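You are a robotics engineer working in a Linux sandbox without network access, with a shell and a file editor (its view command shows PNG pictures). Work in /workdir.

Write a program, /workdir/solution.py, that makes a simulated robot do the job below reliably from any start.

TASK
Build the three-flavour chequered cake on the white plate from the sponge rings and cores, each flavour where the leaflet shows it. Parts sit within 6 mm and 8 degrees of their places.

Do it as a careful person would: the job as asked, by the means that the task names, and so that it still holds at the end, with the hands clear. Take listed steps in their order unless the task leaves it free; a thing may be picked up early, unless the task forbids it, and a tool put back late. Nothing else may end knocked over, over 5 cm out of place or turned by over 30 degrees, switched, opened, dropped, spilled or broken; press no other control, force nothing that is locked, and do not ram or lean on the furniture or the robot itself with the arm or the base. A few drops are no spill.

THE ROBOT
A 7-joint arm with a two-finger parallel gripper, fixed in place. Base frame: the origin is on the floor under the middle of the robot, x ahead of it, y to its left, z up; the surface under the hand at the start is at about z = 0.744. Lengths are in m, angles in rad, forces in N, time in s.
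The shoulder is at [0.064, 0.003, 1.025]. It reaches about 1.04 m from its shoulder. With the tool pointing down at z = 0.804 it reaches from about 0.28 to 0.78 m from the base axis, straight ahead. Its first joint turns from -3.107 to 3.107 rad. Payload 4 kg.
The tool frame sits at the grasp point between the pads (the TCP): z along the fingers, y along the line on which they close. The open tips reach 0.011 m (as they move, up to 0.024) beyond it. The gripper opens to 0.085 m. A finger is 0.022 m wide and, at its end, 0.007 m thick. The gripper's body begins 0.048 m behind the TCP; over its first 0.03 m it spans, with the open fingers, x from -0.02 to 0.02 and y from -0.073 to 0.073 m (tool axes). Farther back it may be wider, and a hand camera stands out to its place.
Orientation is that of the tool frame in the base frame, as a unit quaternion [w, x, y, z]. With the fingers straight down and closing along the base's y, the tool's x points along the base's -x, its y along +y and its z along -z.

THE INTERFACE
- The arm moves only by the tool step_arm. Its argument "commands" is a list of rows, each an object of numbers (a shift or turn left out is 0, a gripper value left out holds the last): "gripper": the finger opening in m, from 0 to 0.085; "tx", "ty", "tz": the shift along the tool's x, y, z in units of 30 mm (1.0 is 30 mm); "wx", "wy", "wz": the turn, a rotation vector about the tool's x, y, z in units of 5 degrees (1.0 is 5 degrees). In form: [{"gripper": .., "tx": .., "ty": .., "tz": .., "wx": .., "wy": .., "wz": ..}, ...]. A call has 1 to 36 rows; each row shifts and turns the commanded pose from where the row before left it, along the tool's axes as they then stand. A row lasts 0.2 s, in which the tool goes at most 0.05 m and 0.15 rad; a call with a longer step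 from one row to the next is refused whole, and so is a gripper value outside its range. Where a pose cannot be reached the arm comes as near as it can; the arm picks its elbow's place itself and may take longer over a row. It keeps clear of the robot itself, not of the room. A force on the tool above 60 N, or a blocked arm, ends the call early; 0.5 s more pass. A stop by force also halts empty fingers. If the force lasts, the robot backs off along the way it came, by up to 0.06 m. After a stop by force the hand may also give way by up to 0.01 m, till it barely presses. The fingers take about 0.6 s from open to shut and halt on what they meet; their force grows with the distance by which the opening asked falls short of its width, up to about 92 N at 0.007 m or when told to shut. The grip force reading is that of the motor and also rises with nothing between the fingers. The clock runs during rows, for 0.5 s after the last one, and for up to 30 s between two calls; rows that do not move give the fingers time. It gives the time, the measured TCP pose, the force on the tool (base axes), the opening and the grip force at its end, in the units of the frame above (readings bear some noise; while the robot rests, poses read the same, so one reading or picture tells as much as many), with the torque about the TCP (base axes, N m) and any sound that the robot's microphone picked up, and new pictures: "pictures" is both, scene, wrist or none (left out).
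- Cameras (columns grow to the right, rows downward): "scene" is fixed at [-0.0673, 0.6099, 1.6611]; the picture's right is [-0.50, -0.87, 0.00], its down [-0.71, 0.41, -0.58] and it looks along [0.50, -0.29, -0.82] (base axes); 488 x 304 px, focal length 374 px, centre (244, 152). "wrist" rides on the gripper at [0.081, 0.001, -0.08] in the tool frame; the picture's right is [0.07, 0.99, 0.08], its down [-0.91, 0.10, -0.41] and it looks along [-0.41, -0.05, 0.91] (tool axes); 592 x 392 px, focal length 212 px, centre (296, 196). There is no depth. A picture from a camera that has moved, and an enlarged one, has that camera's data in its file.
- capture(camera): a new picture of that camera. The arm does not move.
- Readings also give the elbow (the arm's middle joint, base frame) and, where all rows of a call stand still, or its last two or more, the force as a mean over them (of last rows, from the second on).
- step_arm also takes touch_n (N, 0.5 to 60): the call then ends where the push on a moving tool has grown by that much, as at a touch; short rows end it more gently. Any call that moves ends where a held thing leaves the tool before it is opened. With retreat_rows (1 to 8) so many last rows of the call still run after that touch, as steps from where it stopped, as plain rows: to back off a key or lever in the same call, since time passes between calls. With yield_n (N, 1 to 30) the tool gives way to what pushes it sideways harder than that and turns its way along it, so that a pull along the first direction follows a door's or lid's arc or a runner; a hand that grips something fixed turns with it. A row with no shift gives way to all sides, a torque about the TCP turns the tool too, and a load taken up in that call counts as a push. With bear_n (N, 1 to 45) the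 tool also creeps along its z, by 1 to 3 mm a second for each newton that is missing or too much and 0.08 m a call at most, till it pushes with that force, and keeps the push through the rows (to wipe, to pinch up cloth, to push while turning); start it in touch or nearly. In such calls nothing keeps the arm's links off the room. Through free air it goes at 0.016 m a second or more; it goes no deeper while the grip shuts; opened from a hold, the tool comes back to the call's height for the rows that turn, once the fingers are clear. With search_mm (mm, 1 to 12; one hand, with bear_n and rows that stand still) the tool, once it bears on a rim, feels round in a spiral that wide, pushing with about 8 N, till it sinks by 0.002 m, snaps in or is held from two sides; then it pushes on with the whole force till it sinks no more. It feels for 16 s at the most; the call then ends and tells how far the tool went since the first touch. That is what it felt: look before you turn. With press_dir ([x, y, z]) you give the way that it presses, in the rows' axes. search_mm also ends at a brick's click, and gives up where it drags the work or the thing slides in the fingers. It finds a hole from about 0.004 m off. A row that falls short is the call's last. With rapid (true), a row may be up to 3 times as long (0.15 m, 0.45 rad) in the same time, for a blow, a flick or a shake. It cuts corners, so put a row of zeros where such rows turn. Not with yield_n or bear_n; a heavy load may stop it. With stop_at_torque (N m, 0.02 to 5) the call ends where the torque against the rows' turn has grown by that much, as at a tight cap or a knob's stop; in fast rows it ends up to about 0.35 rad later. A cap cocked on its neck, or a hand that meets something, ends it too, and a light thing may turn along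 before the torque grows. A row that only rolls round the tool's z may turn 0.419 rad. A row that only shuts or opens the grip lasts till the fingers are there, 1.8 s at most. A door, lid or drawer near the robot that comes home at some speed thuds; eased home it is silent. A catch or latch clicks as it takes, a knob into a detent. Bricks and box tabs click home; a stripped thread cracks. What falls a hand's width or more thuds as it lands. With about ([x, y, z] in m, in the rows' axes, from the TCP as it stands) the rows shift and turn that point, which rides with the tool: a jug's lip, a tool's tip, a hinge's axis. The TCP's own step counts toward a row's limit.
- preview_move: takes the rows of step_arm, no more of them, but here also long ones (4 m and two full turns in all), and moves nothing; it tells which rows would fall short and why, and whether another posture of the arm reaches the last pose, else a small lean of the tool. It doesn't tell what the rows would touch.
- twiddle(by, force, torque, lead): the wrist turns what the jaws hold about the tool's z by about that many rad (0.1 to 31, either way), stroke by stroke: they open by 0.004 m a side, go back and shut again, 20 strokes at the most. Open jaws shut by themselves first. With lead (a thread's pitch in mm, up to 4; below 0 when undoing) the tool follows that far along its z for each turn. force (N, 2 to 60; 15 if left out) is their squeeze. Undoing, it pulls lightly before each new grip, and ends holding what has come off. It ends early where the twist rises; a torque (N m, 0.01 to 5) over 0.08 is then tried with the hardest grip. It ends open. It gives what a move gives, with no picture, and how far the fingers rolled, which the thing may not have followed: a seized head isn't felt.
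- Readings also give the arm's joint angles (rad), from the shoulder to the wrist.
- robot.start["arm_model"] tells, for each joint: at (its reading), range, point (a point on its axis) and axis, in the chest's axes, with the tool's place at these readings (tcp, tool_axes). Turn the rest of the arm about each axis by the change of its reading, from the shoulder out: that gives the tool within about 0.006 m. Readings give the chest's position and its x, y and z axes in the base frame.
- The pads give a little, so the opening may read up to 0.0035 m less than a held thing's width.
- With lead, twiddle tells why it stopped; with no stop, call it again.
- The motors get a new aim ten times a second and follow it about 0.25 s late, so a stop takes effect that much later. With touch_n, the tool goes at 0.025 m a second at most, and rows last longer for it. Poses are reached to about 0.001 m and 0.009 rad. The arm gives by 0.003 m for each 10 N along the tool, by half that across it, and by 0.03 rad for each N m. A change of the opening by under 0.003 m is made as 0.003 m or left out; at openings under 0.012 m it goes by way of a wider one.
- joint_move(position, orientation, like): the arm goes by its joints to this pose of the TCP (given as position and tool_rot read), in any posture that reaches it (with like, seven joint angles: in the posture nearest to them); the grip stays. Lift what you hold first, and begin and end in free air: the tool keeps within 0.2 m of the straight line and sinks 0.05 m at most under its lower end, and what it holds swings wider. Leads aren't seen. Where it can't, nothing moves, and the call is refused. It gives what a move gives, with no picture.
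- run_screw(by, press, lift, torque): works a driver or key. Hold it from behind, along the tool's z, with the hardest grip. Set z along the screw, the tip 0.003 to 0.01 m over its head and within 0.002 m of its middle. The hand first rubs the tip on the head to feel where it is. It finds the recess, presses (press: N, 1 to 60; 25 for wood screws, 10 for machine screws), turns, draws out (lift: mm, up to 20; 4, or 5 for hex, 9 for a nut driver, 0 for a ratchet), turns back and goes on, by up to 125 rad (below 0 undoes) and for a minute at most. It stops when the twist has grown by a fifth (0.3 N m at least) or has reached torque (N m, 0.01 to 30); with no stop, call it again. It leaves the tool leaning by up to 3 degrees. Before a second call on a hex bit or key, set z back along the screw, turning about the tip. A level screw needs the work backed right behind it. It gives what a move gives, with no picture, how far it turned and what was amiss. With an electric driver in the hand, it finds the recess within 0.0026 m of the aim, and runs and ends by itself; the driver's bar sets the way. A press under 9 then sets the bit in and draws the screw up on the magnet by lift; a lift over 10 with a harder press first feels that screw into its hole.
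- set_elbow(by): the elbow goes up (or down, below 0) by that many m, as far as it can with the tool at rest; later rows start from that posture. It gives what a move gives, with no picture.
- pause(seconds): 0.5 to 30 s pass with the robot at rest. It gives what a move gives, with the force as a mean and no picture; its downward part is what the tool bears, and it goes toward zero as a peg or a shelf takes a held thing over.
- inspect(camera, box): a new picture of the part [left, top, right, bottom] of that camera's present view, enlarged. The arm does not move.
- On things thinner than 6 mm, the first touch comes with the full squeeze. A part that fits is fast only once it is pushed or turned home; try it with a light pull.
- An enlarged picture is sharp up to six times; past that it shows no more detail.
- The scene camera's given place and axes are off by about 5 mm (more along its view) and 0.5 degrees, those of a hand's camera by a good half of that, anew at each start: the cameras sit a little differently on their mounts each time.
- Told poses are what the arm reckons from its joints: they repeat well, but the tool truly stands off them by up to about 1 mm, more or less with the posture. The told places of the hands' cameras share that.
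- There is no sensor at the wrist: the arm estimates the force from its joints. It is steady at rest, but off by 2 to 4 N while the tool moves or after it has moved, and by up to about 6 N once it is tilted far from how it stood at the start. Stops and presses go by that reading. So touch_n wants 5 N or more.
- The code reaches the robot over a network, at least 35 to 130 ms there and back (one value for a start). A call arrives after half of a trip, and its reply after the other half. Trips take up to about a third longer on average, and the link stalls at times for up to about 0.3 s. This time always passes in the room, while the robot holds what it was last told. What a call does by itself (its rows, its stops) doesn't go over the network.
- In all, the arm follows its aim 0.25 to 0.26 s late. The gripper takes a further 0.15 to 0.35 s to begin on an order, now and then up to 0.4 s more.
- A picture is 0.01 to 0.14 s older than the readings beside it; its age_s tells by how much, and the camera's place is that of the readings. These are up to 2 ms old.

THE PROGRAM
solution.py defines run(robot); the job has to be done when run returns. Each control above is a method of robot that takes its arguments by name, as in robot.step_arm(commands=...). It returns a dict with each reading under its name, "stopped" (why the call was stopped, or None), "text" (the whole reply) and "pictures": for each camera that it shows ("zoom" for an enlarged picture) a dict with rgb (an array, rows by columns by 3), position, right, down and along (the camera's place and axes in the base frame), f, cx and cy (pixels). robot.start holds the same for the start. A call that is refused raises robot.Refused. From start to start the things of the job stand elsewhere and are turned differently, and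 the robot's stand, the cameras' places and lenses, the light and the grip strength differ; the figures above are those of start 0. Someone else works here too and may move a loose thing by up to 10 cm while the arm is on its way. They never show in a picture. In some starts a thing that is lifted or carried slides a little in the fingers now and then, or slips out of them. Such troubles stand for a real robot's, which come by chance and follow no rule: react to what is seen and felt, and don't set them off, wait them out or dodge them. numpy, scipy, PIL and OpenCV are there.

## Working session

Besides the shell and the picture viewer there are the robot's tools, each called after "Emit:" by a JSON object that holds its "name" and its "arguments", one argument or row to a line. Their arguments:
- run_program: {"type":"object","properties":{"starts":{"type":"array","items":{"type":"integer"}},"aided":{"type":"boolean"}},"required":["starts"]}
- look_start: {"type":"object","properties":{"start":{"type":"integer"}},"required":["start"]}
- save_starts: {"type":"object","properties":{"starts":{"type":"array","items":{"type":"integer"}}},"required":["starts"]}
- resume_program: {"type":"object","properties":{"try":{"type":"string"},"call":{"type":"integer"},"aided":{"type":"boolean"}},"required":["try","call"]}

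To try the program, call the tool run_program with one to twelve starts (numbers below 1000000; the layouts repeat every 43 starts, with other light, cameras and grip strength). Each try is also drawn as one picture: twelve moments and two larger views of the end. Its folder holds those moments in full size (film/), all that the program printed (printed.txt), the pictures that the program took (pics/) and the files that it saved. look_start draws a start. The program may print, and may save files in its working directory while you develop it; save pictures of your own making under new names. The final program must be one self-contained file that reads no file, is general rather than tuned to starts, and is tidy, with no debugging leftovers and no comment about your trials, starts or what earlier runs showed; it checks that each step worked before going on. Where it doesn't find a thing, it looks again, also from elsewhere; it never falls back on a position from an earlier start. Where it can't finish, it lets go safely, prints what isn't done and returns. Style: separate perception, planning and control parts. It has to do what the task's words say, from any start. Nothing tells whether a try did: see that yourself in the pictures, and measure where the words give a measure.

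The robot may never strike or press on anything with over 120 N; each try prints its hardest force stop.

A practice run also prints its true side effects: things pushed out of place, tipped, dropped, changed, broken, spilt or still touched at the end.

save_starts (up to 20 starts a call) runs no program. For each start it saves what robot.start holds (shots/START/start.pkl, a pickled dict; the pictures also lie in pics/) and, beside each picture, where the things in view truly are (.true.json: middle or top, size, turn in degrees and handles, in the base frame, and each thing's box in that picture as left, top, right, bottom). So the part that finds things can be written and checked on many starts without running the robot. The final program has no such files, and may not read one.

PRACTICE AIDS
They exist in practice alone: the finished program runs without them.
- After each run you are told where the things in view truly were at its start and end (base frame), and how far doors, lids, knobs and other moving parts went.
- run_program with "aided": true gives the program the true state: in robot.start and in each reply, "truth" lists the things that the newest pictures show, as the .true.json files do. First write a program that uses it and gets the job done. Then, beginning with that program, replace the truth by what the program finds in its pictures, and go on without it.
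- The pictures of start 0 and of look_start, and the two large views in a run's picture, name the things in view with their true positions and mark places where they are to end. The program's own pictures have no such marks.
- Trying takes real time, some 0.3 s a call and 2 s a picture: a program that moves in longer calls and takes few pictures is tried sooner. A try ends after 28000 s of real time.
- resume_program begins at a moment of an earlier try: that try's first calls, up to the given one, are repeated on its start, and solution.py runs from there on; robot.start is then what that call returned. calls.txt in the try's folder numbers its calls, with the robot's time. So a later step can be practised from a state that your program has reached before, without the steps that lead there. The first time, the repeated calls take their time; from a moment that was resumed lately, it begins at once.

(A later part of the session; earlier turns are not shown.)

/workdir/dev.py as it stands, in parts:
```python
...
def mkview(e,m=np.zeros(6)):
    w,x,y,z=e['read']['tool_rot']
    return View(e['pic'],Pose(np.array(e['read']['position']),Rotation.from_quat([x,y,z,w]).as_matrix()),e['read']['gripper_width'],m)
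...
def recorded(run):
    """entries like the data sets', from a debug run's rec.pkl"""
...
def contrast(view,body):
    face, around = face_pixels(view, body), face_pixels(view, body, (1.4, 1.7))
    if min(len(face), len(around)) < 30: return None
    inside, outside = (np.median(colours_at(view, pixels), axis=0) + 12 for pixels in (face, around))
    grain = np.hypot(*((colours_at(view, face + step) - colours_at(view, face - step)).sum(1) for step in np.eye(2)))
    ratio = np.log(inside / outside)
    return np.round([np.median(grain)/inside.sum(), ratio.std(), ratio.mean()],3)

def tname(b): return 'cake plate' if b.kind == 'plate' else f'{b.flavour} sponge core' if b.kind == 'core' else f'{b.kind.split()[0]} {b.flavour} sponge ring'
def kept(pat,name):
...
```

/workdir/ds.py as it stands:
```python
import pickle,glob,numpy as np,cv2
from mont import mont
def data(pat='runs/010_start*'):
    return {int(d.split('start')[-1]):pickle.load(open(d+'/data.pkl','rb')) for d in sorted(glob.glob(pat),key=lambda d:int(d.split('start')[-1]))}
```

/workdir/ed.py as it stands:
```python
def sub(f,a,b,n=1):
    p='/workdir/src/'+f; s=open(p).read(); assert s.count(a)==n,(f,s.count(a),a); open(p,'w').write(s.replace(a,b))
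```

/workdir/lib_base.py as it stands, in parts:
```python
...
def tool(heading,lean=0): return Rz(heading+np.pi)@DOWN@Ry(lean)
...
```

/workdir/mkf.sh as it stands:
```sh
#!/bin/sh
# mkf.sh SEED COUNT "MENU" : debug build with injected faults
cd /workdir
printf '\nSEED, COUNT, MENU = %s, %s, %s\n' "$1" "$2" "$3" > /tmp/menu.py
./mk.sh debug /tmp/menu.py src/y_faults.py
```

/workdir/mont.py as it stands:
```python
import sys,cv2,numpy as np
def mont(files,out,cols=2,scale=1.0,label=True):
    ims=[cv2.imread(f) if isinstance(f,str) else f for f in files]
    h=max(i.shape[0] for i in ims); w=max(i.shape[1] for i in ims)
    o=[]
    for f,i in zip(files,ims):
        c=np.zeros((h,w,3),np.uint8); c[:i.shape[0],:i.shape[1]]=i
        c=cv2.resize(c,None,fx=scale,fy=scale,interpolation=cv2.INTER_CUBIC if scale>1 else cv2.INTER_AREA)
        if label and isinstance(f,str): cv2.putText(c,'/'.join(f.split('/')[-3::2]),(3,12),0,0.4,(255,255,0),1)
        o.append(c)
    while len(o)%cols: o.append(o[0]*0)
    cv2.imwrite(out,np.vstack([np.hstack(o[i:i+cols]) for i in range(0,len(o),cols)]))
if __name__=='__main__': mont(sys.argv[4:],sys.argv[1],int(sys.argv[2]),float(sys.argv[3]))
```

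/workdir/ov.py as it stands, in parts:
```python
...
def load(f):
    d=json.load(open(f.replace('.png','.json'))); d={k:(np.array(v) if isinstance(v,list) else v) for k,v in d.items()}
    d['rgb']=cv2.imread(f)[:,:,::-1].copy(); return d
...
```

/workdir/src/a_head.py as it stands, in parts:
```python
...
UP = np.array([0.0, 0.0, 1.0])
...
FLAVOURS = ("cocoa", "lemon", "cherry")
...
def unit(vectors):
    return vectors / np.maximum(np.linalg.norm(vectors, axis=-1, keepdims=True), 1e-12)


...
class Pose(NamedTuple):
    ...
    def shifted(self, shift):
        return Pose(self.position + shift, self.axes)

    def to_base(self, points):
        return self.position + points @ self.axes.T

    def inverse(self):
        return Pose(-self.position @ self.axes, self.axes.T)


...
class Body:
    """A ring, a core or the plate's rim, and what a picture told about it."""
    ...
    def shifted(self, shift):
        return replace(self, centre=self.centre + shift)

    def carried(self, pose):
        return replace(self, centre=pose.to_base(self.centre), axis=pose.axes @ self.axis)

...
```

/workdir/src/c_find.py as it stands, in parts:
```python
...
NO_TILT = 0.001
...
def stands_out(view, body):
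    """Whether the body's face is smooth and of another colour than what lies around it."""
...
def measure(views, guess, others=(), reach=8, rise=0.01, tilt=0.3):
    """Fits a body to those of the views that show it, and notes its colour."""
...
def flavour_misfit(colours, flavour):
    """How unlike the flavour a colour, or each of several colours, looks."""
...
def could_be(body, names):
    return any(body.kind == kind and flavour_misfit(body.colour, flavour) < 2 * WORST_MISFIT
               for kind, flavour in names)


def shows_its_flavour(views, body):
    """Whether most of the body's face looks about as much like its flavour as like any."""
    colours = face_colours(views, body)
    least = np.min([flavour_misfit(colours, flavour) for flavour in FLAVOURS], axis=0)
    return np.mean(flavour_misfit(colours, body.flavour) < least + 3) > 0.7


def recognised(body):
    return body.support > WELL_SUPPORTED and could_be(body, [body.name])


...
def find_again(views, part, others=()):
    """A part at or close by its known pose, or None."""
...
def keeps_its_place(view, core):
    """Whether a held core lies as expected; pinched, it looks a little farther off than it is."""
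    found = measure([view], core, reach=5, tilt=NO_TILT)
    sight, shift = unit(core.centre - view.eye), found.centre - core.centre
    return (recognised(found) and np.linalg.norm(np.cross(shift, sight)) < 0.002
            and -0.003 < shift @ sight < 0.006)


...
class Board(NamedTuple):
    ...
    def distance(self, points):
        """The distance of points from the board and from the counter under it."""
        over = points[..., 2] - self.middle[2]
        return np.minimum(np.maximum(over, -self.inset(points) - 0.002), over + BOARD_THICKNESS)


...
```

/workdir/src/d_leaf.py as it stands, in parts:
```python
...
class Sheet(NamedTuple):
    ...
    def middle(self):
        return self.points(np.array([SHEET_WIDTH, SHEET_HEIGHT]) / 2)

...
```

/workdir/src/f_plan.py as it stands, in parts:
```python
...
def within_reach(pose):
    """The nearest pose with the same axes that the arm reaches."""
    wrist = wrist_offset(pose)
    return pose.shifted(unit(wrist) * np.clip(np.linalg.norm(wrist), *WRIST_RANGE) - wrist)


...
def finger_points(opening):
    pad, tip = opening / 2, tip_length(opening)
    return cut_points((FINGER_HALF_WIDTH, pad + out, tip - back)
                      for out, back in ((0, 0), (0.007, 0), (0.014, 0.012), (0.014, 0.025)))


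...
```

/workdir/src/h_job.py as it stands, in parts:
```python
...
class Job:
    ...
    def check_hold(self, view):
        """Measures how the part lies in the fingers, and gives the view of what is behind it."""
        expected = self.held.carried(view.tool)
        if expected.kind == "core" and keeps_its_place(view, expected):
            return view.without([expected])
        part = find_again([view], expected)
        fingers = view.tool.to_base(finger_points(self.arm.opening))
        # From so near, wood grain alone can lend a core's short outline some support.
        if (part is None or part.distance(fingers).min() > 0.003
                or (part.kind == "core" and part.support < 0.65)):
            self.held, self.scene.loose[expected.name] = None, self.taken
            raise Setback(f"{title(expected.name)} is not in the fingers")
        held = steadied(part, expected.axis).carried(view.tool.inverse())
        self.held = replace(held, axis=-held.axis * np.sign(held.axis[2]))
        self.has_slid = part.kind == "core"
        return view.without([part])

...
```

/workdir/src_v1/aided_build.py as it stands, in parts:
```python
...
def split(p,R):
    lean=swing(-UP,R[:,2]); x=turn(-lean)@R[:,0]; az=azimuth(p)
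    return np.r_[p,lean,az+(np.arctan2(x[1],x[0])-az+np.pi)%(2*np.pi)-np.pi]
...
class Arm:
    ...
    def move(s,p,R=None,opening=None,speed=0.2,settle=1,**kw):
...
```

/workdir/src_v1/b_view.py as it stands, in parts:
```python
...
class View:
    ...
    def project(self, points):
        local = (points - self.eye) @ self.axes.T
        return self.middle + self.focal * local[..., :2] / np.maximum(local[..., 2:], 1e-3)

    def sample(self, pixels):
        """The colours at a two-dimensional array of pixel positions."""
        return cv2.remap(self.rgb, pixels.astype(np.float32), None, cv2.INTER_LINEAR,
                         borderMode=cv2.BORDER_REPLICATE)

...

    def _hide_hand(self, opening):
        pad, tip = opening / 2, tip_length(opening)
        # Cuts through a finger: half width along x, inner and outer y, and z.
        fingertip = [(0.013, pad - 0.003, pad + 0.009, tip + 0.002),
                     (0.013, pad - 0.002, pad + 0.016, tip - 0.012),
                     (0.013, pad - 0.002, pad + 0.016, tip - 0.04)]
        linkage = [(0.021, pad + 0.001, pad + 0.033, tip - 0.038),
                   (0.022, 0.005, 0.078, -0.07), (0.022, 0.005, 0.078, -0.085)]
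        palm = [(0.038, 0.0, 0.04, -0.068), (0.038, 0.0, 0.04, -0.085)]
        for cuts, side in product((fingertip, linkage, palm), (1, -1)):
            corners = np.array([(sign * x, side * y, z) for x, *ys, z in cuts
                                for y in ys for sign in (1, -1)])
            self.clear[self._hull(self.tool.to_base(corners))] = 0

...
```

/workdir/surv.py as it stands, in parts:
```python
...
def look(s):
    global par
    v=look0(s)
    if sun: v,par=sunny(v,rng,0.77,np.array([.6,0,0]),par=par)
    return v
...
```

View /workdir/v/ev826.png

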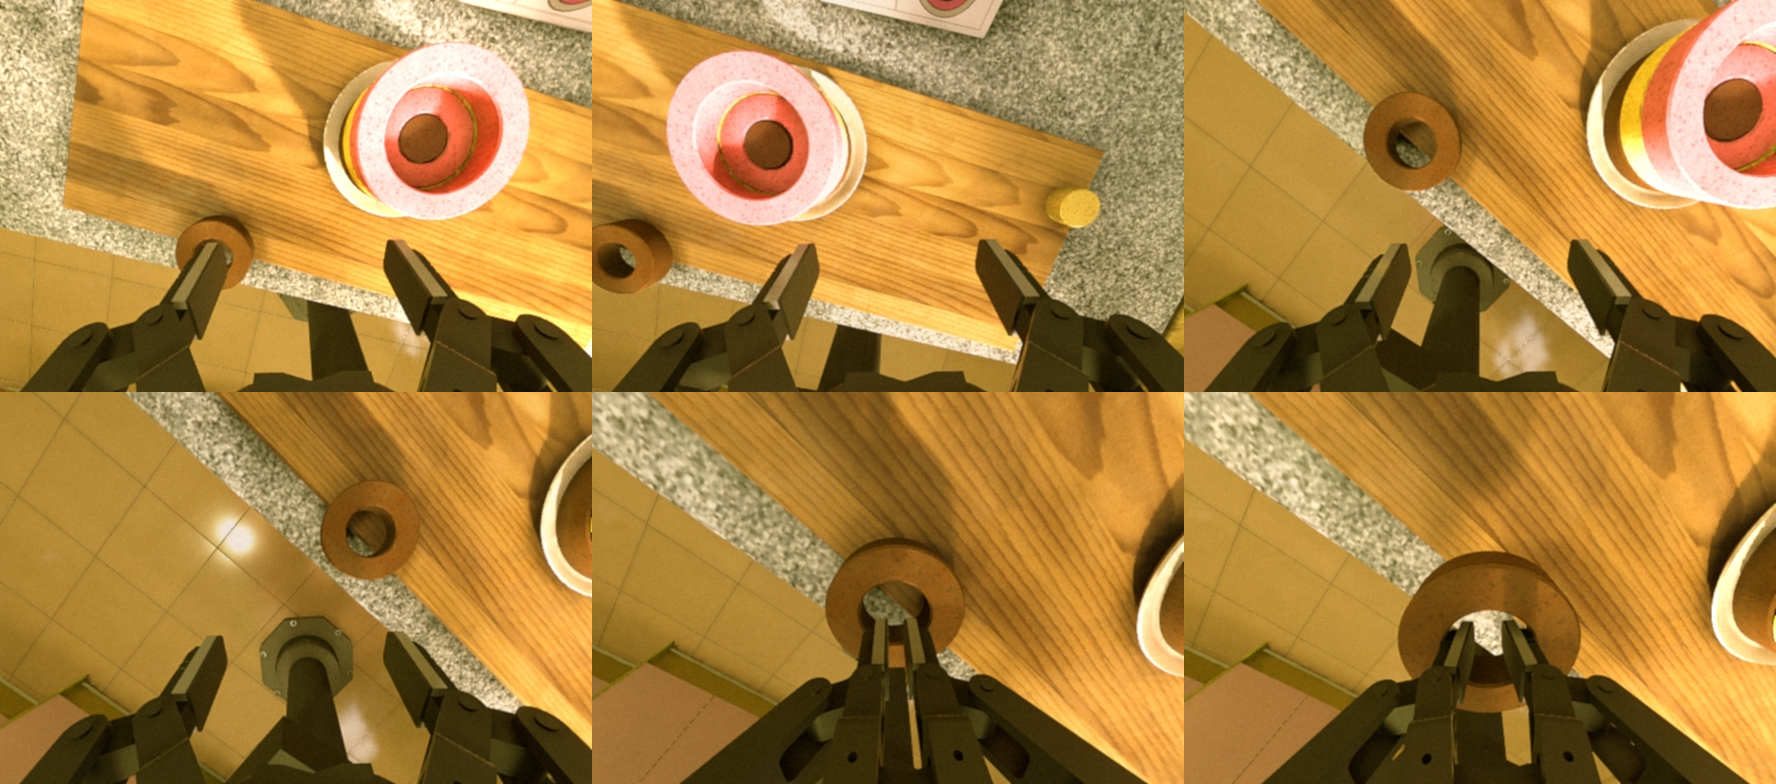

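```bash
cd /workdir && python3 - <<'E'
import cv2, glob, numpy as np
sel=['runs/036_start826957/pics/%03d_wrist.png'%n for n in (240,242,244,250,254,256)]
ims=[cv2.imread(f) for f in sel]
cv2.imwrite('v/ev826b.png', np.vstack([np.hstack(ims[:3]),np.hstack(ims[3:6])]))
E
```

```text
(no output)
```

View /workdir/v/ev826b.png

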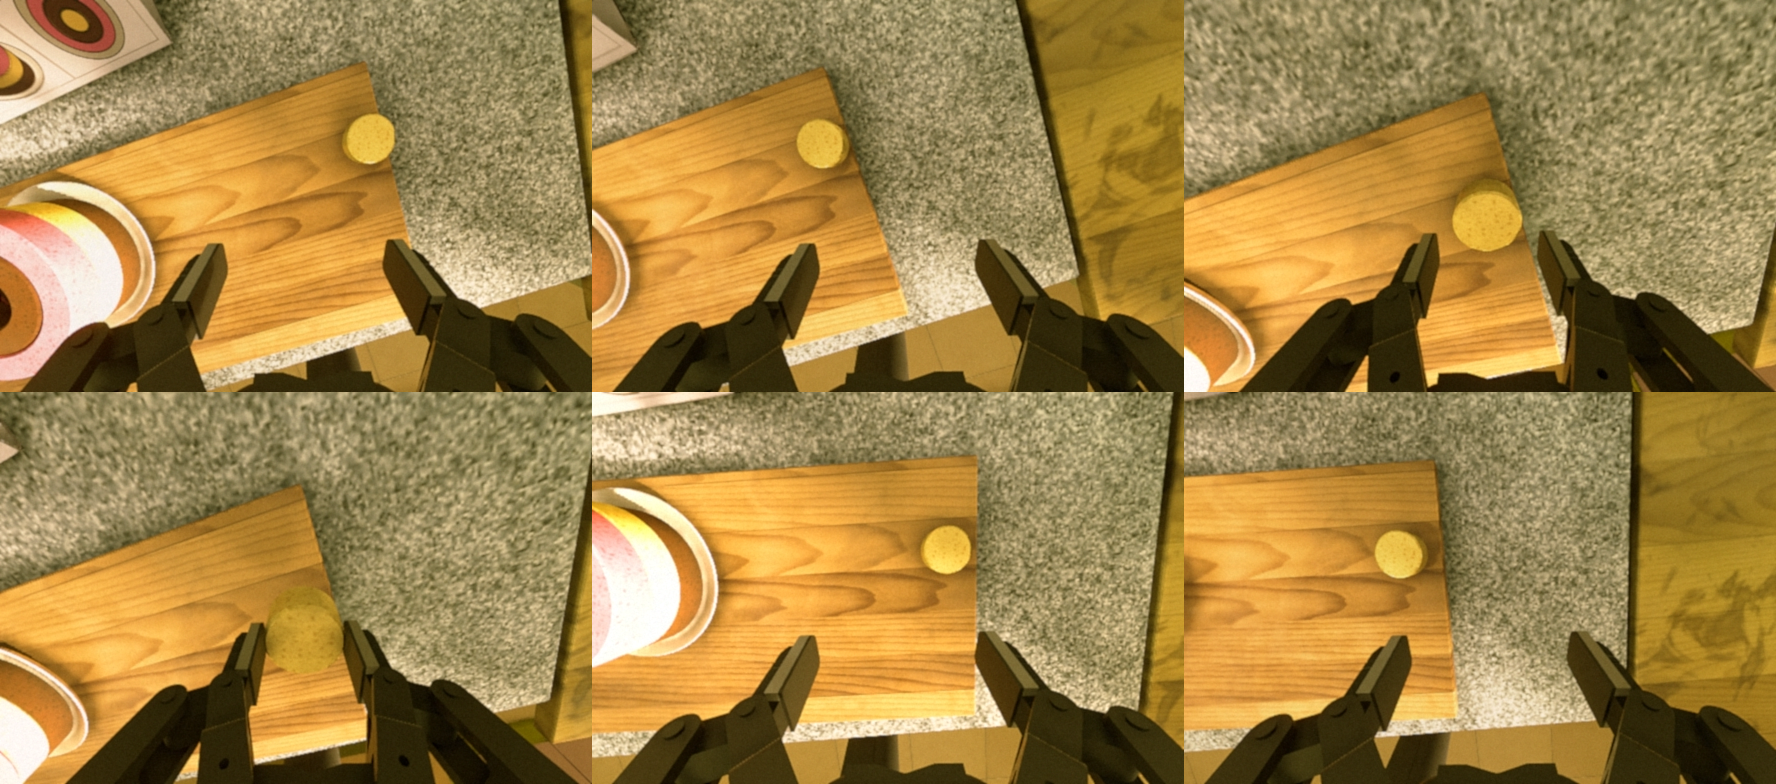

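```bash
cd /workdir; cat dev.py; cat src/z_debug.py; cat tr.py
```

```text
import glob,sys,time
for f in sorted(glob.glob('/workdir/src/[a-h]_*.py')): exec(compile(open(f).read(),f,'exec'))
from ds import data
from mont import mont
np.set_printoptions(suppress=True,linewidth=200)
def mkview(e,m=np.zeros(6)):
    w,x,y,z=e['read']['tool_rot']
    return View(e['pic'],Pose(np.array(e['read']['position']),Rotation.from_quat([x,y,z,w]).as_matrix()),e['read']['gripper_width'],m)
def kind_of(n): return 'plate' if 'plate' in n else 'core' if 'core' in n else n.split()[0]+' ring'
def true_scale(T): return np.mean([t['size'][0]/0.138 for n,t in T.items() if n.startswith('large')][:1]+[T['cake plate']['size'][0]/0.172])
def tbody(T,n):
    s=true_scale(T); c=np.array(T[n]['centre'])
    if n=='cake plate': c[2]+=0.0055*s
    return Body(kind_of(n),c,s,flavour=next((f for f in FLAVOURS if f in n),None))
def things(T): return [n for n in T if 'sponge' in n or n=='cake plate']
def draw(v,bodies,k=2,crop=None,mask=True,txt=None):
    im=v.rgb[:,:,::-1].astype('u1').copy(); im=cv2.resize(im,None,fx=k,fy=k,interpolation=cv2.INTER_CUBIC)
    if mask:
        cs,_=cv2.findContours(cv2.resize(v.clear,None,fx=k,fy=k,interpolation=0),cv2.RETR_LIST,1); cv2.drawContours(im,cs,-1,(255,255,0),1)
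    for b in bodies:
        P=(v.project(outline(b,v.eye)[0])+.5)*k-.5
        for p in P: cv2.circle(im,tuple(np.clip(p*8,-1e5,1e5).round().astype(int)),int(4*k**.5),(255,0,0),-1,cv2.LINE_AA,3)
        cv2.putText(im,'%s %.2f %d'%((b.flavour or '')[:2],b.support,np.degrees(b.tilt)),tuple(np.clip(P.min(0),-1e4,1e4).astype(int)),0,0.4,(255,255,255),1)
    if crop is not None:
        c,h=crop; im=cv2.getRectSubPix(im,(int(2*h*k),int(2*h*k)),tuple(float(x) for x in (v.project(c)*k).round()+.5))
    if txt: cv2.putText(im,txt,(3,12),0,0.45,(0,255,255),1)
    return im
import pickle
def recorded(run):
    """entries like the data sets', from a debug run's rec.pkl"""
    L=[]; T={}
    for i,(n,kw,r) in enumerate(pickle.load(open(run+'/rec.pkl','rb'))):
        if n=='capture':
            p=r['pictures']['wrist']; p['rgb']=cv2.imdecode(p['rgb'],1)[...,::-1].copy()
            T=T|{t['name']:t for t in r.get('truth',[])}; L.append(dict(tag=i,pic=r['pictures']['wrist'],truth=T,read=read))
        else: read=r
    return L
def calibrated(L):
    V=[mkview(e) for e in L[:8]]; T=L[7]['truth']; B=[tbody(T,n) for n in things(T)]
    return calibrate(V,B),B[0].scale
def contrast(view,body):
    face, around = face_pixels(view, body), face_pixels(view, body, (1.4, 1.7))
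    if min(len(face), len(around)) < 30: return None
    inside, outside = (np.median(colours_at(view, pixels), axis=0) + 12 for pixels in (face, around))
    grain = np.hypot(*((colours_at(view, face + step) - colours_at(view, face - step)).sum(1) for step in np.eye(2)))
    ratio = np.log(inside / outside)
    return np.round([np.median(grain)/inside.sum(), ratio.std(), ratio.mean()],3)

def tname(b): return 'cake plate' if b.kind == 'plate' else f'{b.flavour} sponge core' if b.kind == 'core' else f'{b.kind.split()[0]} {b.flavour} sponge ring'
def kept(pat,name):
    for d in sorted(glob.glob(pat),key=lambda d:int(d.split('start')[-1])):
        D={e['tag']:e for e in recorded(d)}
        for n,vs,args in pickle.load(open(d+'/calls.pkl','rb')):
            if n!=name: continue
            V=[]
            for tag,eye,axes in vs:
                v=mkview(D[tag]); v.eye,v.axes,v.tag=eye,axes,tag; V.append(v)
            yield d[5:],V,[[Body(**b) for b in a] for a in args],D[vs[-1][0]]['truth']
class Done(Exception): pass
class Replay:
    """plays a run's recorded replies back, up to call `last`"""
    class Refused(Exception): pass
    def __init__(s,run,last):
        s.R=pickle.load(open(run+'/rec.pkl','rb')); s.i=0; s.last=last; s.start=s.R[0][2]; s.T={}
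    def __getattr__(s,n):
        def f(**kw):
            s.i+=1
            if s.i>s.last or s.R[s.i][0]!=n: raise Done((s.i,n))
            r=s.R[s.i][2]; s.T.update({t['name']:t for t in r.get('truth',[])})
            if n=='capture': p=r['pictures']['wrist']; p['rgb']=cv2.imdecode(p['rgb'],1)[...,::-1].copy()
            return r
        return f
def replay(run,last):
    rb=Replay(run,last); job=Job(rb)
    try: job.build()
    except Done as e: print('stopped at',e)
    return job,rb.T
import json
def picview(run,n,like,m=np.zeros(6),opening=0.085):
    """a view from an unaided run's picture; `like` is an uncorrected view of the same start"""
    p=json.load(open(f'{run}/pics/{n:03d}_wrist.json')); p['rgb']=cv2.imread(f'{run}/pics/{n:03d}_wrist.png')[...,::-1].copy()
    A=np.array([p['right'],p['down'],p['along']]); R=A.T@like.axes@like.tool.axes; R=Rotation.from_matrix(R).as_matrix()
    return View(p,Pose(p['position']-R@like.tool.inverse().to_base(like.eye),R),opening,m)
def sunny(v,rng,z,centre,plane=None,par=None):
    """lays a sun patch, fixed in the room, over a view"""
    if par is None: par=dict(h=rng.uniform(0,7),c=centre+np.r_[rng.uniform(-.1,.1),rng.uniform(-.25,.25),0],w=rng.uniform(.1,.6),g=rng.uniform(1.4,2.0)*np.array([1,1.08,1.25]),soft=rng.uniform(.003,.04),ex=rng.uniform(.75,1.0))
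    y,x=np.mgrid[:v.rgb.shape[0],:v.rgb.shape[1]]; d=np.dstack([(x-v.middle[0])/v.focal,(y-v.middle[1])/v.focal,1+0*x])@v.axes
    p0,n=plane or (UP*z,UP); P=v.eye+d*((p0-v.eye)@n/(d@n+1e-9))[...,None]; t=(P-par['c'])@level_direction(par['h'])
    k=np.clip(np.minimum(t,par['w']-t)/par['soft'],0,1)[...,None]
    v=copy(v); v.rgb=np.clip(v.rgb*par['ex']*(1+k*(par['g']-1)),0,254).astype('f4'); return v,par


# ---- debugging wrapper (not part of the final program) ----
import pickle as _pickle, time as _time, traceback as _tb
np.set_printoptions(suppress=True, linewidth=200)
_T = {}; _REC = []; _SUM = []; _NOW = [0]; _T0 = _time.time()
def _small(r):
    return dict(r, pictures={k: dict(p, rgb=cv2.imencode('.jpg', p['rgb'][..., ::-1], [cv2.IMWRITE_JPEG_QUALITY, 98, cv2.IMWRITE_JPEG_SAMPLING_FACTOR, cv2.IMWRITE_JPEG_SAMPLING_FACTOR_444])[1]) for k, p in (r.get('pictures') or {}).items()})
class _Spy:
    def __init__(s, robot):
        s.r = robot; s.start = robot.start; s.Refused = robot.Refused; _REC.append(('start', {}, _small(robot.start)))
    def __getattr__(s, n):
        def f(**kw):
            r = getattr(s.r, n)(**kw); _REC.append((n, kw, _small(r)))
            if n == 'capture': _T.update({t['name']: t for t in r.get('truth', [])}); print('   pic', len(_REC) - 1)
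            else:
                _NOW[0] = r['time']
                print('  ', n, len(kw.get('commands', [])), r['time'], r['position'], 'w', r['gripper_width'], r['finger_force'], 'F', r['wrist_force'], 'q', np.round(r['joint angles'], 1), r['stopped'] or '')
            return r
        return f
def _tn(b): return 'cake plate' if b.kind == 'plate' else f'{b.flavour} sponge core' if b.kind == 'core' else f'{b.kind.split()[0]} {b.flavour} sponge ring'
def _err(b):
    t = _T.get(_tn(b))
    if not t: return '%s %s sup %.2f tilt %.0f' % (_tn(b), b.centre.round(4), b.support, np.degrees(b.tilt))
    c = np.array(t['centre']) + UP * 0.0055 * (b.kind == 'plate')
    return '%s err %s sup %.2f tilt %.0f/%d' % (_tn(b), ((b.centre - c) * 1e3).round(1), b.support, np.degrees(b.tilt), t['tilt'])
def _wrap(owner, n, after=None):
    g = owner[n] if isinstance(owner, dict) else getattr(owner, n)
    def f(*a, **k):
        if owner is Job: print('>', n, [x for x in a if isinstance(x, tuple) and isinstance(x[0], str)])
        t = _time.process_time(); r = g(*a, **k)
        if after: print('<', n, '%.1fs' % (_time.process_time() - t), after(r, *a))
        return r
    if isinstance(owner, dict): owner[n] = f
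    else: setattr(owner, n, f)
def _axes(r, part, *a):
    if r is None: return None
    lean, tw = lean_and_twist(Pose(part.centre, r)); p = np.degrees(np.arccos(min(1, abs(r[:, 2] @ part.axis))))
    if p > 12 or part.tilt > 0.05: _SUM.append('%s t%.0f p%.0f' % (part.kind[:2], np.degrees(part.tilt), p))
    return '%s lean %.0f twist %.0f pitch %.0f' % (_err(part), np.degrees(np.linalg.norm(lean)), np.degrees(tw), p)
_wrap(Job, 'survey', lambda r, j: 'scale %.4f\n  ' % j.scene.plate.scale + '\n  '.join(map(_err, j.scene.bodies())))
_wrap(Job, 'read_leaflet', lambda r, j: (j.scene.sheet.match, [f for _, f in j.recipe]))
_wrap(Job, 'check_hold', lambda r, j, v: _err(j.held.carried(v.tool)) + ' in hand %s' % (j.held.centre * 1e3).round(1))
_wrap(Job, 'look_over_board', lambda r, j: '\n  '.join(map(_err, j.scene.bodies())))
for _n in ('fetch', 'search', 'deliver', 'set_down', 'press_home', 'put', 'back_off', 'grasp', 'centre_layer'): _wrap(Job, _n)
_wrap(Job, 'check_seat', lambda r, j: r)
_wrap(globals(), 'plan_grasp', _axes)
_wrap(globals(), 'find_stack', lambda r, *a: None if r is None else (r * 1e3).round(1))
_wrap(globals(), 'find_at_seat', lambda r, v, seat, st: r and _err(r) + ' off seat %s' % ((r.centre - seat.centre) * 1e3).round(1))
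_CALLS = []
def _keep(n):
    g = globals()[n]
    def f(views, *a):
        r = g(views, *a); _CALLS.append((n, [(v.tag, v.eye, v.axes) for v in (views if isinstance(views, list) else [views])], _pickle.loads(_pickle.dumps([[vars(b) for b in (x if isinstance(x, list) else [x])] for x in a])))); return r
    globals()[n] = f
_keep('find_at_seat'); _keep('keeps_its_place')
_wrap(globals(), 'keeps_its_place', lambda r, *a: r)
_wrap(Job, 'look_at_cake', lambda r, j, n: 'layer off %s plate %s' % ((j.scene.layer_offset * 1e3).round(1), _err(j.scene.plate)))
_look = Arm.look
def _lk(s): v = _look(s); v.tag = len(_REC) - 1; return v
Arm.look = _lk
_init = Setback.__init__
def _sb(s, m): _init(s, m); print('!!', m); _SUM.append('!%.0f %s' % (_NOW[0], m.replace('the commanded pose is now the measured one', '')[:70]))
Setback.__init__ = _sb
_wrap(Job, 'report', lambda r, j: _SUM.append(r[:40] + ' ' + ','.join(f[:2] for _, f in j.recipe or [])))
_run = run
def run(robot):
    try: _run(_Spy(robot))
    except Exception: _SUM.append(_tb.format_exc()[-900:])
    _pickle.dump(_REC, open('rec.pkl', 'wb')); _pickle.dump(_CALLS, open('calls.pkl', 'wb'))
    if 'cake plate' in _T:
        p = _T['cake plate']; h = 0.025 * p['size'][0] / 0.172; S = [t for n, t in _T.items() if 'sponge' in n]
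        d = np.array([np.subtract(t['centre'], p['centre']) for t in S]); z = (d[:, 2] - 0.002) % h - h / 2
        _SUM.append('TRUE xy<=%.1f z<=%.1f tilt<=%d' % (np.hypot(*d[:, :2].T).max() * 1e3, abs(z).max() * 1e3, max(t['tilt'] for t in S)))
    print(' ' * 2400); print('SUM %.0fs cpu %.0f real %.0f' % (_NOW[0], _time.process_time(), _time.time() - _T0), ' | '.join(_SUM))
import pickle,sys,numpy as np
R=pickle.load(open(sys.argv[1]+'/rec.pkl','rb')); T={}
for i,(n,kw,r) in enumerate(R):
    for t in r.get('truth',[]):
        o=T.get(t['name']); T[t['name']]=t
        if o and (o['centre']!=t['centre'] or o['tilt']!=t['tilt']) and int(sys.argv[2])<=i<=int((sys.argv[3:] or [9999])[0]): print(i,t['name'],t['centre'],t['tilt'])
```

```bash
cd /workdir && export OMP_NUM_THREADS=1 OPENBLAS_NUM_THREADS=1; python3 tr.py runs/036_start826957 208 240; cat > t33.py <<'E'
from dev import *
for d,V,args,T in kept('runs/036_start826957','keeps_its_place'):
    v=V[0]; core=args[0][0]
    found = measure([v], core, reach=5, tilt=NO_TILT)
    sight, shift = unit(core.centre - v.eye), found.centre - core.centre
    hsv=cv2.cvtColor(np.float32(found.colour).reshape(1,1,3)/255,cv2.COLOR_RGB2HSV)[0,0]
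    print(v.tag,core.flavour,'sup %.2f'%found.support,found.colour,hsv,[round(float(flavour_misfit(found.colour,f)),1) for f in FLAVOURS],'lat %.1f dep %.1f'%(1e3*np.linalg.norm(np.cross(shift, sight)),1e3*shift@sight), stands_out(v,found), contrast(v,found))
    p=find_again([v],core); print('   ',p and p.support)
E
python3 t33.py; grep -h "is not in the fingers" runs/0{16,18,19,20,21,22,25,26,27,35,36}*/printed.txt -c | sort | uniq -c; grep -l "^Looking again: .*not in the fingers" runs/*/printed.txt
```

```text
217 lemon sponge core [0.628, -0.227, 0.825] 0
219 lemon sponge core [0.628, -0.227, 0.875] 0
220 lemon sponge core [0.612, -0.21, 0.775] 0
80 cherry sup 0.79 [253.92188 173.57031 156.2832 ] [10.62311     0.38452247  0.99577206] [34.1, 19.6, 0.9] lat 0.3 dep 0.4 True [0.027 0.329 0.328]
    0.8283818094118502
82 cherry sup 0.80 [254.     163.3086 147.1836] [9.057593   0.42053697 0.99607843] [34.0, 24.9, 0.8] lat 0.4 dep -0.2 True [0.024 0.295 0.215]
    0.8042875059592828
149 cocoa sup 0.83 [109.234375  70.52344   23.368164] [32.95028     0.78607297  0.4283701 ] [0.0, 27.1, 26.3] lat 0.5 dep 1.5 True [ 0.038  0.051 -0.581]
    0.8657352972215419
151 cocoa sup 0.80 [160.24707  103.41406   41.677246] [31.240732   0.7399187  0.6284199] [2.5, 12.2, 12.7] lat 0.4 dep 2.4 True [ 0.032  0.054 -0.497]
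    0.7906634307382577
218 lemon sup 0.52 [199.14746  152.51953   44.871094] [41.865807    0.77468395  0.78097045] [6.2, 2.5, 19.7] lat 0.4 dep 1.0 True [ 0.036  0.156 -0.029]
    0.5421878781698705
246 lemon sup 0.75 [215.0039  164.81543  50.36328] [41.709797    0.76575637  0.8431526 ] [7.4, 2.0, 19.2] lat 0.1 dep 0.1 True [0.034 0.135 0.104]
    0.7606452078521675
248 lemon sup 0.76 [254.08105 242.64697 165.28906] [52.273552    0.34946322  0.9963963 ] [33.3, 1.0, 15.3] lat 0.4 dep -1.4 True [0.02  0.364 0.576]
    0.7800560397027235
     73 0
      1 1
      2 2
      7 3
      1 4
      1 5
      2 6
runs/015_start14/printed.txt
runs/019_start25/printed.txt
runs/019_start29/printed.txt
runs/021_start48/printed.txt
runs/021_start50/printed.txt
runs/022_start51/printed.txt
runs/022_start65/printed.txt
runs/022_start66/printed.txt
runs/026_start563/printed.txt
runs/027_start739/printed.txt
runs/036_start826957/printed.txt
```

```bash
cd /workdir; export OMP_NUM_THREADS=1 OPENBLAS_NUM_THREADS=1; ls runs/*/calls.pkl | wc -l; ls runs/*/calls.pkl | cut -d/ -f2 | tr '\n' ' '; cat > holds.py <<'E'
from dev import *
import os
P=[];N=[]
for d in sorted(glob.glob('runs/*/calls.pkl')):
    d=os.path.dirname(d)
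    try: C=[c for c in pickle.load(open(d+'/calls.pkl','rb')) if c[0]=='keeps_its_place']
    except Exception as e: print(d,e); continue
    if not C: continue
    D={e['tag']:e for e in recorded(d)}
    for n,vs,args in C:
        tag,eye,axes=vs[0]; e=D[tag]; core=Body(**args[0][0]); t=e['truth'].get(tname(core))
        if t is None: continue
        P.append((d[5:],tag,e['pic'],e['read'],eye,axes,args[0][0],np.subtract(t['centre'],core.centre),t['tilt']))
pickle.dump(P,open('/tmp/holds.pkl','wb')); print(len(P))
E
python3 holds.py
```

```text
81
016_start0 016_start10 016_start12 016_start13 016_start2 016_start3 016_start4 016_start5 016_start6 016_start7 016_start8 016_start9 018_start15 018_start16 018_start17 018_start18 018_start19 018_start20 018_start21 018_start22 018_start23 018_start24 019_start25 019_start26 019_start28 019_start29 020_start44 020_start47 020_start50 020_start54 020_start57 020_start70 021_start48 021_start50 021_start57 021_start70 022_start48 022_start49 022_start51 022_start60 022_start65 022_start66 023_start26 023_start51 023_start66 023_start70 024_start43 024_start45 024_start46 024_start52 024_start53 024_start55 024_start56 024_start58 027_start563 027_start607 027_start739 035_start249235 035_start278479 035_start445999 035_start486314 035_start500979 035_start518585 035_start584174 035_start595344 035_start682737 035_start739 035_start760850 035_start826957 036_start187422 036_start188143 036_start256001 036_start417923 036_start47183 036_start486314 036_start509995 036_start611124 036_start752802 036_start826957 036_start832054 036_start847401 397
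```

```bash
cd /workdir && export OMP_NUM_THREADS=1 OPENBLAS_NUM_THREADS=1; cat > t34.py <<'E'
from dev import *
P=pickle.load(open('/tmp/holds.pkl','rb')); R=[]
for d,tag,pic,read,eye,axes,b,off,tilt in P:
    v=mkview(dict(pic=pic,read=read)); v.eye,v.axes=eye,axes; core=Body(**b)
    found = measure([v], core, reach=5, tilt=NO_TILT)
    sight, shift = unit(core.centre - v.eye), found.centre - core.centre
    c=contrast(v,found); c0=contrast(v,core)
    R.append(dict(d=d,tag=tag,fl=core.flavour,sup=found.support,lat=1e3*np.linalg.norm(np.cross(shift,sight)),dep=1e3*shift@sight,off=1e3*np.linalg.norm(off),tilt=tilt,so=stands_out(v,found),c=c,k=keeps_its_place(v,core),mis=float(flavour_misfit(found.colour,core.flavour)),sf=shows_its_flavour([v],core)))
def show(r): print(r['d'],r['tag'],r['fl'],'sup %.2f lat %.1f dep %.1f off %.0f tilt %d mis %.0f'%(r['sup'],r['lat'],r['dep'],r['off'],r['tilt'],r['mis']),r['so'],r['c'],r['k'],r['sf'])
pos=[r for r in R if r['off']<4]; print(len(pos))
for f in FLAVOURS: print(f,np.percentile([r['sup'] for r in pos if r['fl']==f],[0,1,5,25,50]).round(2))
for r in sorted(pos,key=lambda r:r['sup'])[:10]: show(r)
print('rejected pos'); [show(r) for r in pos if not r['k']]
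print('not standing out'); [show(r) for r in pos if not r['so']]
print('neg'); [show(r) for r in R if r['off']>=4]
E
python3 t34.py
```

```text
381
cocoa [0.67 0.69 0.77 0.83 0.86]
lemon [0.51 0.53 0.64 0.8  0.87]
cherry [0.7  0.75 0.78 0.86 0.9 ]
019_start28 220 lemon sup 0.51 lat 0.9 dep -11.3 off 3 tilt 20 mis 9 True [0.053 0.093 0.31 ] False False
036_start826957 218 lemon sup 0.52 lat 0.4 dep 1.0 off 1 tilt 0 mis 3 True [ 0.036  0.156 -0.029] True True
018_start17 149 lemon sup 0.55 lat 0.7 dep 0.5 off 1 tilt 0 mis 1 True [0.034 0.104 0.397] True True
019_start28 242 lemon sup 0.56 lat 0.5 dep -0.2 off 1 tilt 0 mis 2 True [0.05  0.018 0.088] True True
027_start607 222 lemon sup 0.60 lat 0.2 dep 0.9 off 0 tilt 0 mis 3 True [0.043 0.086 0.079] True True
024_start43 373 lemon sup 0.61 lat 0.4 dep 0.3 off 1 tilt 0 mis 2 True [0.044 0.154 0.318] True True
036_start47183 218 lemon sup 0.63 lat 0.6 dep -0.3 off 1 tilt 0 mis 4 True [0.044 0.111 0.158] True True
035_start500979 149 lemon sup 0.65 lat 0.7 dep 0.5 off 1 tilt 0 mis 11 True [0.05  0.013 0.134] True False
036_start486314 95 lemon sup 0.66 lat 0.7 dep 0.1 off 3 tilt 1 mis 0 True [0.041 0.179 0.11 ] True True
024_start53 225 lemon sup 0.67 lat 0.7 dep 1.3 off 1 tilt 0 mis 4 True [0.043 0.019 0.434] True True
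rejected pos
019_start28 220 lemon sup 0.51 lat 0.9 dep -11.3 off 3 tilt 20 mis 9 True [0.053 0.093 0.31 ] False False
021_start50 129 cherry sup 0.78 lat 1.9 dep -3.2 off 1 tilt 36 mis 10 False [ 0.314  0.022 -0.085] False False
024_start56 86 cocoa sup 0.77 lat 2.4 dep -0.0 off 3 tilt 6 mis 2 True [ 0.031  0.266 -0.776] False True
036_start486314 93 lemon sup 0.80 lat 1.2 dep 6.9 off 1 tilt 39 mis 2 True [ 0.049  0.249 -0.123] False True
not standing out
021_start50 129 cherry sup 0.78 lat 1.9 dep -3.2 off 1 tilt 36 mis 10 False [ 0.314  0.022 -0.085] False False
021_start50 132 cherry sup 0.77 lat 1.3 dep -1.2 off 1 tilt 15 mis 16 False [ 0.133  0.043 -0.283] True False
neg
019_start25 212 cocoa sup 0.35 lat 1.9 dep 5.5 off 101 tilt 0 mis 12 True [ 0.043  0.054 -0.671] False True
019_start25 304 lemon sup 0.70 lat 3.7 dep -0.8 off 5 tilt 14 mis 3 True [0.058 0.056 0.256] False True
019_start26 170 lemon sup 0.28 lat 1.0 dep 3.2 off 100 tilt 0 mis 103 True [ 0.047  0.061 -1.06 ] False False
019_start29 118 cherry sup 0.92 lat 2.8 dep 5.8 off 6 tilt 2 mis 14 True [0.059 0.139 0.104] False False
019_start29 322 cocoa sup 0.45 lat 1.9 dep 1.4 off 100 tilt 0 mis 33 True [ 0.079  0.123 -1.231] False True
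020_start44 275 cocoa sup 0.17 lat 2.0 dep 6.0 off 173 tilt 180 mis 2 True [0.081 0.036 0.022] False True
020_start47 140 cocoa sup 0.46 lat 1.0 dep 4.0 off 100 tilt 0 mis 2 False [0.114 0.022 0.106] False True
020_start47 142 cocoa sup 0.31 lat 1.9 dep -3.9 off 140 tilt 0 mis 17 True [0.053 0.159 0.273] False False
020_start47 144 cocoa sup 0.26 lat 1.4 dep 0.2 off 373 tilt 0 mis 4 True [0.063 0.028 0.035] False True
024_start43 88 cherry sup 0.38 lat 1.6 dep 3.3 off 103 tilt 0 mis 29 False [0.122 0.028 0.163] False False
024_start46 167 cherry sup 0.14 lat 0.9 dep 4.7 off 126 tilt 0 mis 24 True [0.028 0.007 0.064] False False
024_start52 158 cocoa sup 0.32 lat 2.9 dep 6.1 off 77 tilt 0 mis 6 True [ 0.08   0.196 -0.158] False True
024_start55 331 lemon sup 0.28 lat 1.1 dep 17.0 off 79 tilt 36 mis 10 True [ 0.065  0.125 -0.107] False False
024_start58 123 cherry sup 0.41 lat 0.4 dep -7.6 off 145 tilt 180 mis 8 True [0.067 0.175 0.164] False False
024_start58 212 cocoa sup 0.30 lat 0.8 dep 1.3 off 111 tilt 0 mis 14 True [ 0.044  0.07  -1.149] False True
027_start739 149 cocoa sup 0.30 lat 0.9 dep 4.8 off 167 tilt 0 mis 60 True [0.028 0.453 0.652] False False
```

```bash
cd /workdir && python3 - <<'E'
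import glob,re,collections,numpy as np
S=collections.defaultdict(list)
for f in glob.glob('runs/*/printed.txt'):
    last=None
    for l in open(f):
        if l.startswith('   pic'): last=l.split()[1]
        m=re.match(r'< check_hold \S+ (.*?) (err )?\[.*sup (\S+)',l)
        if m: S[m[1]].append((float(m[3]),f.split('/')[1],last))
for k in sorted(S):
    s=sorted(S[k]); print(k,len(s),np.percentile([x[0] for x in s],[1,5,50]).round(2),s[:3])
E
for r in 015_start14 021_start48 022_start51 022_start65 022_start66 027_start739; do echo == $r; grep -B4 "^!! .*not in the fingers" runs/$r/printed.txt | cut -c1-110 | grep -v step_arm; done
```

```text
cherry sponge core 159 [0.76 0.78 0.89] [(0.74, '016_start5', '162'), (0.76, '035_start584174', '218'), (0.76, '035_start584174', '220')]
cocoa sponge core 160 [0.65 0.76 0.88] [(0.53, '020_start47', '144'), (0.6, '020_start47', '142'), (0.69, '020_start44', '302')]
large cherry sponge ring 181 [0.82 0.85 0.91] [(0.8, '036_start417923', '105'), (0.82, '018_start17', '105'), (0.82, '022_start49', '108')]
large cocoa sponge ring 174 [0.8  0.83 0.9 ] [(0.75, '036_start826957', '36'), (0.79, '015_start11', '179'), (0.8, '018_start17', '174')]
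large lemon sponge ring 183 [0.72 0.77 0.88] [(0.7, '018_start17', '34'), (0.71, '036_start256001', '105'), (0.72, '035_start584174', '36')]
lemon sponge core 175 [0.71 0.76 0.88] [(0.66, '016_start12', '252'), (0.7, '016_start7', '149'), (0.71, '016_start4', '157')]
small cherry sponge ring 185 [0.81 0.87 0.94] [(0.79, '022_start51', '57'), (0.8, '022_start49', '59'), (0.81, '022_start49', '57')]
small cocoa sponge ring 155 [0.8  0.82 0.93] [(0.78, '018_start17', '128'), (0.79, '022_start49', '131'), (0.8, '021_start57', '138')]
small lemon sponge ring 180 [0.79 0.82 0.92] [(0.6, '018_start17', '195'), (0.77, '036_start256001', '57'), (0.79, '024_start46', '57')]
== 015_start14
   pause 0 148.7 [0.542, -0.0721, 0.8007] w 0.0445 0.0 F [3.3, 1.1, 1.4] q [-0.2  0.7 -0.   1.7  0.   0.7 -0. 
   pic 76
> check_hold []
!! the cocoa core is not in the fingers
== 021_start48
  cherry sponge core err [ 0.2 -0.9  1.4] sup 0.95 tilt 1/0
   pic 60
> check_hold []
!! the cherry large ring is not in the fingers
== 022_start51
   pause 0 211.5 [0.5259, -0.3291, 0.7866] w 0.0235 0.1 F [-0.2, 0.1, 3.2] q [-0.6  0.7  0.1  1.9 -0.6  0.1  0
   pic 126
> check_hold []
!! the lemon small ring is not in the fingers
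--
   pause 0 295.7 [0.7649, 0.1223, 0.7801] w 0.0693 0.1 F [-1.5, 1.2, 2.1] q [ 0.2  0.9  0.   1.5 -0.3  0.1  0.
   pic 185
> check_hold []
!! the lemon large ring is not in the fingers
== 022_start65
   pause 0 74.5 [0.7205, -0.0349, 0.7823] w 0.0692 0.1 F [0.1, -0.1, 2.5] q [-0.   0.9  0.   1.8  0.  -0.2 -0.
   pic 34
> check_hold []
!! the cocoa large ring is not in the fingers
== 022_start66
   pause 0 105.4 [0.5262, 0.1681, 0.801] w 0.0205 0.1 F [-0.4, 2.0, 1.9] q [ 0.4  0.6  0.1  2.2  0.2 -0.2 -0.2
   pic 57
> check_hold []
!! the cherry small ring is not in the fingers
== 027_start739
   pic 149
> check_hold []
< keeps_its_place 0.0s False
!! the cocoa core is not in the fingers
```

```bash
cd /workdir && export OMP_NUM_THREADS=1 OPENBLAS_NUM_THREADS=1; cat > t35.py <<'E'
from dev import *
import os
P=pickle.load(open('/tmp/holds.pkl','rb')); rng=np.random.default_rng(int(sys.argv[1]))
runs=sorted({p[0] for p in P})[int(sys.argv[1])::2]; out=[]
def risen(v,z,dz):
    y,x=np.mgrid[:v.rgb.shape[0],:v.rgb.shape[1]]; d=np.dstack([(x-v.middle[0])/v.focal,(y-v.middle[1])/v.focal,1+0*x])@v.axes
    e=v.eye+UP*dz; Q=e+d*((z-e[2])/np.minimum(d[...,2],-1e-3))[...,None]
    w=copy(v); w.rgb=v.sample(v.project(Q)); return w
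for r in runs:
    L=recorded('runs/'+r); H=[p for p in P if p[0]==r]; z=L[7]['truth']['cake plate']['centre'][2]-.007
    C=[e for e in L[9:] if e['read']['gripper_width']>.08 and e['read']['position'][2]<z+.16]
    for i in rng.choice(len(C),min(6,len(C)),replace=False):
        e=C[i]; _,_,pic,read,eye,axes,b,_,_=H[rng.integers(len(H))]
        v=mkview(dict(pic=e['pic'],read=dict(e['read'],gripper_width=read['gripper_width'])))
        core=Body(**b).carried(mkview(dict(pic=pic,read=read)).tool.inverse()).carried(v.tool)
        core.flavour=['cocoa','lemon'][i%2]; fingers=v.tool.to_base(finger_points(read['gripper_width']))
        row=[]
        for V in ([v],[v,risen(v,z,.04)]):
            f=measure(V, core, reach=5, tilt=NO_TILT); sight, shift = unit(core.centre - v.eye), f.centre - core.centre
            ok=np.linalg.norm(np.cross(shift, sight)) < 0.002 and -0.003 < shift @ sight < 0.006 and could_be(f,[f.name])
            WELL_SUPPORTED=0.1; import dev; dev.WELL_SUPPORTED=0.1
            p=find_again(V,core); dev.WELL_SUPPORTED=.5
            row+=[f.support*ok, f.support*ok*stands_out(v,f), p.support*(p.distance(fingers).min()<.003) if p else 0]
        out.append(row)
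out=np.array(out); print(len(out))
for t in (.3,.35,.4,.45,.5,.55,.65): print(t,(out>t).mean(0).round(3))
E
(python3 t35.py 0 > /tmp/a0 &  python3 t35.py 1 > /tmp/a1; wait); cat /tmp/a0 /tmp/a1
```

```text
180
0.3 [0.222 0.133 0.456 0.272 0.167 0.539]
0.35 [0.167 0.1   0.411 0.139 0.067 0.433]
0.4 [0.094 0.05  0.372 0.039 0.017 0.289]
0.45 [0.044 0.022 0.317 0.011 0.006 0.167]
0.5 [0.011 0.006 0.228 0.    0.    0.05 ]
0.55 [0.    0.    0.139 0.    0.    0.017]
0.65 [0.    0.    0.017 0.    0.    0.   ]
174
0.3 [0.247 0.19  0.477 0.224 0.161 0.638]
0.35 [0.144 0.103 0.448 0.098 0.069 0.511]
0.4 [0.075 0.063 0.425 0.034 0.023 0.356]
0.45 [0.023 0.023 0.322 0.017 0.011 0.184]
0.5 [0.    0.    0.236 0.006 0.006 0.075]
0.55 [0.    0.    0.132 0.    0.    0.011]
0.65 [0.    0.    0.029 0.    0.    0.   ]
```

```bash
cd /workdir && export OMP_NUM_THREADS=1 OPENBLAS_NUM_THREADS=1; python3 - <<'E'
from ed import sub
sub('b_view.py','''    def _hide_hand(self, opening):''','''    def retaken(self, other):
        """This view with another one's picture; what rides with the hand lies alike in both."""
        view = copy(self)
        view.rgb = other.rgb
        return view

    def _hide_hand(self, opening):''')
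sub('c_find.py','''    return (recognised(found) and np.linalg.norm(np.cross(shift, sight)) < 0.002
            and -0.003 < shift @ sight < 0.006)''','''    return (found.support > 0.4 and could_be(found, [core.name])
            and np.linalg.norm(np.cross(shift, sight)) < 0.002 and -0.003 < shift @ sight < 0.006)''')
sub('h_job.py','''        fingers = view.tool.to_base(finger_points(self.arm.opening))
        # From so near, wood grain alone can lend a core's short outline some support.
        if (part is None or part.distance(fingers).min() > 0.003
                or (part.kind == "core" and part.support < 0.65)):
''','''        if part is None or part.support < 0.65:
            # Wood grain can pass for a faint outline, but it doesn't rise with the hand.
            self.arm.move(within_reach(view.tool.shifted(UP * 0.04)), speed=0.06)
            part = find_again([view, view.retaken(self.arm.look())], expected)
        fingers = view.tool.to_base(finger_points(self.arm.opening))
        if part is None or part.distance(fingers).min() > 0.003:
''')
E
python3 t34.py | sed -n '/rejected/,$p' | cut -c1-130 | awk '{print}' | grep -c "True True$\|True False$"; ./mkf.sh 7 4 "[['push'],['push','offset'],['offset','push','lift','slide']]"
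```

```text
3
1926 solution.py
```

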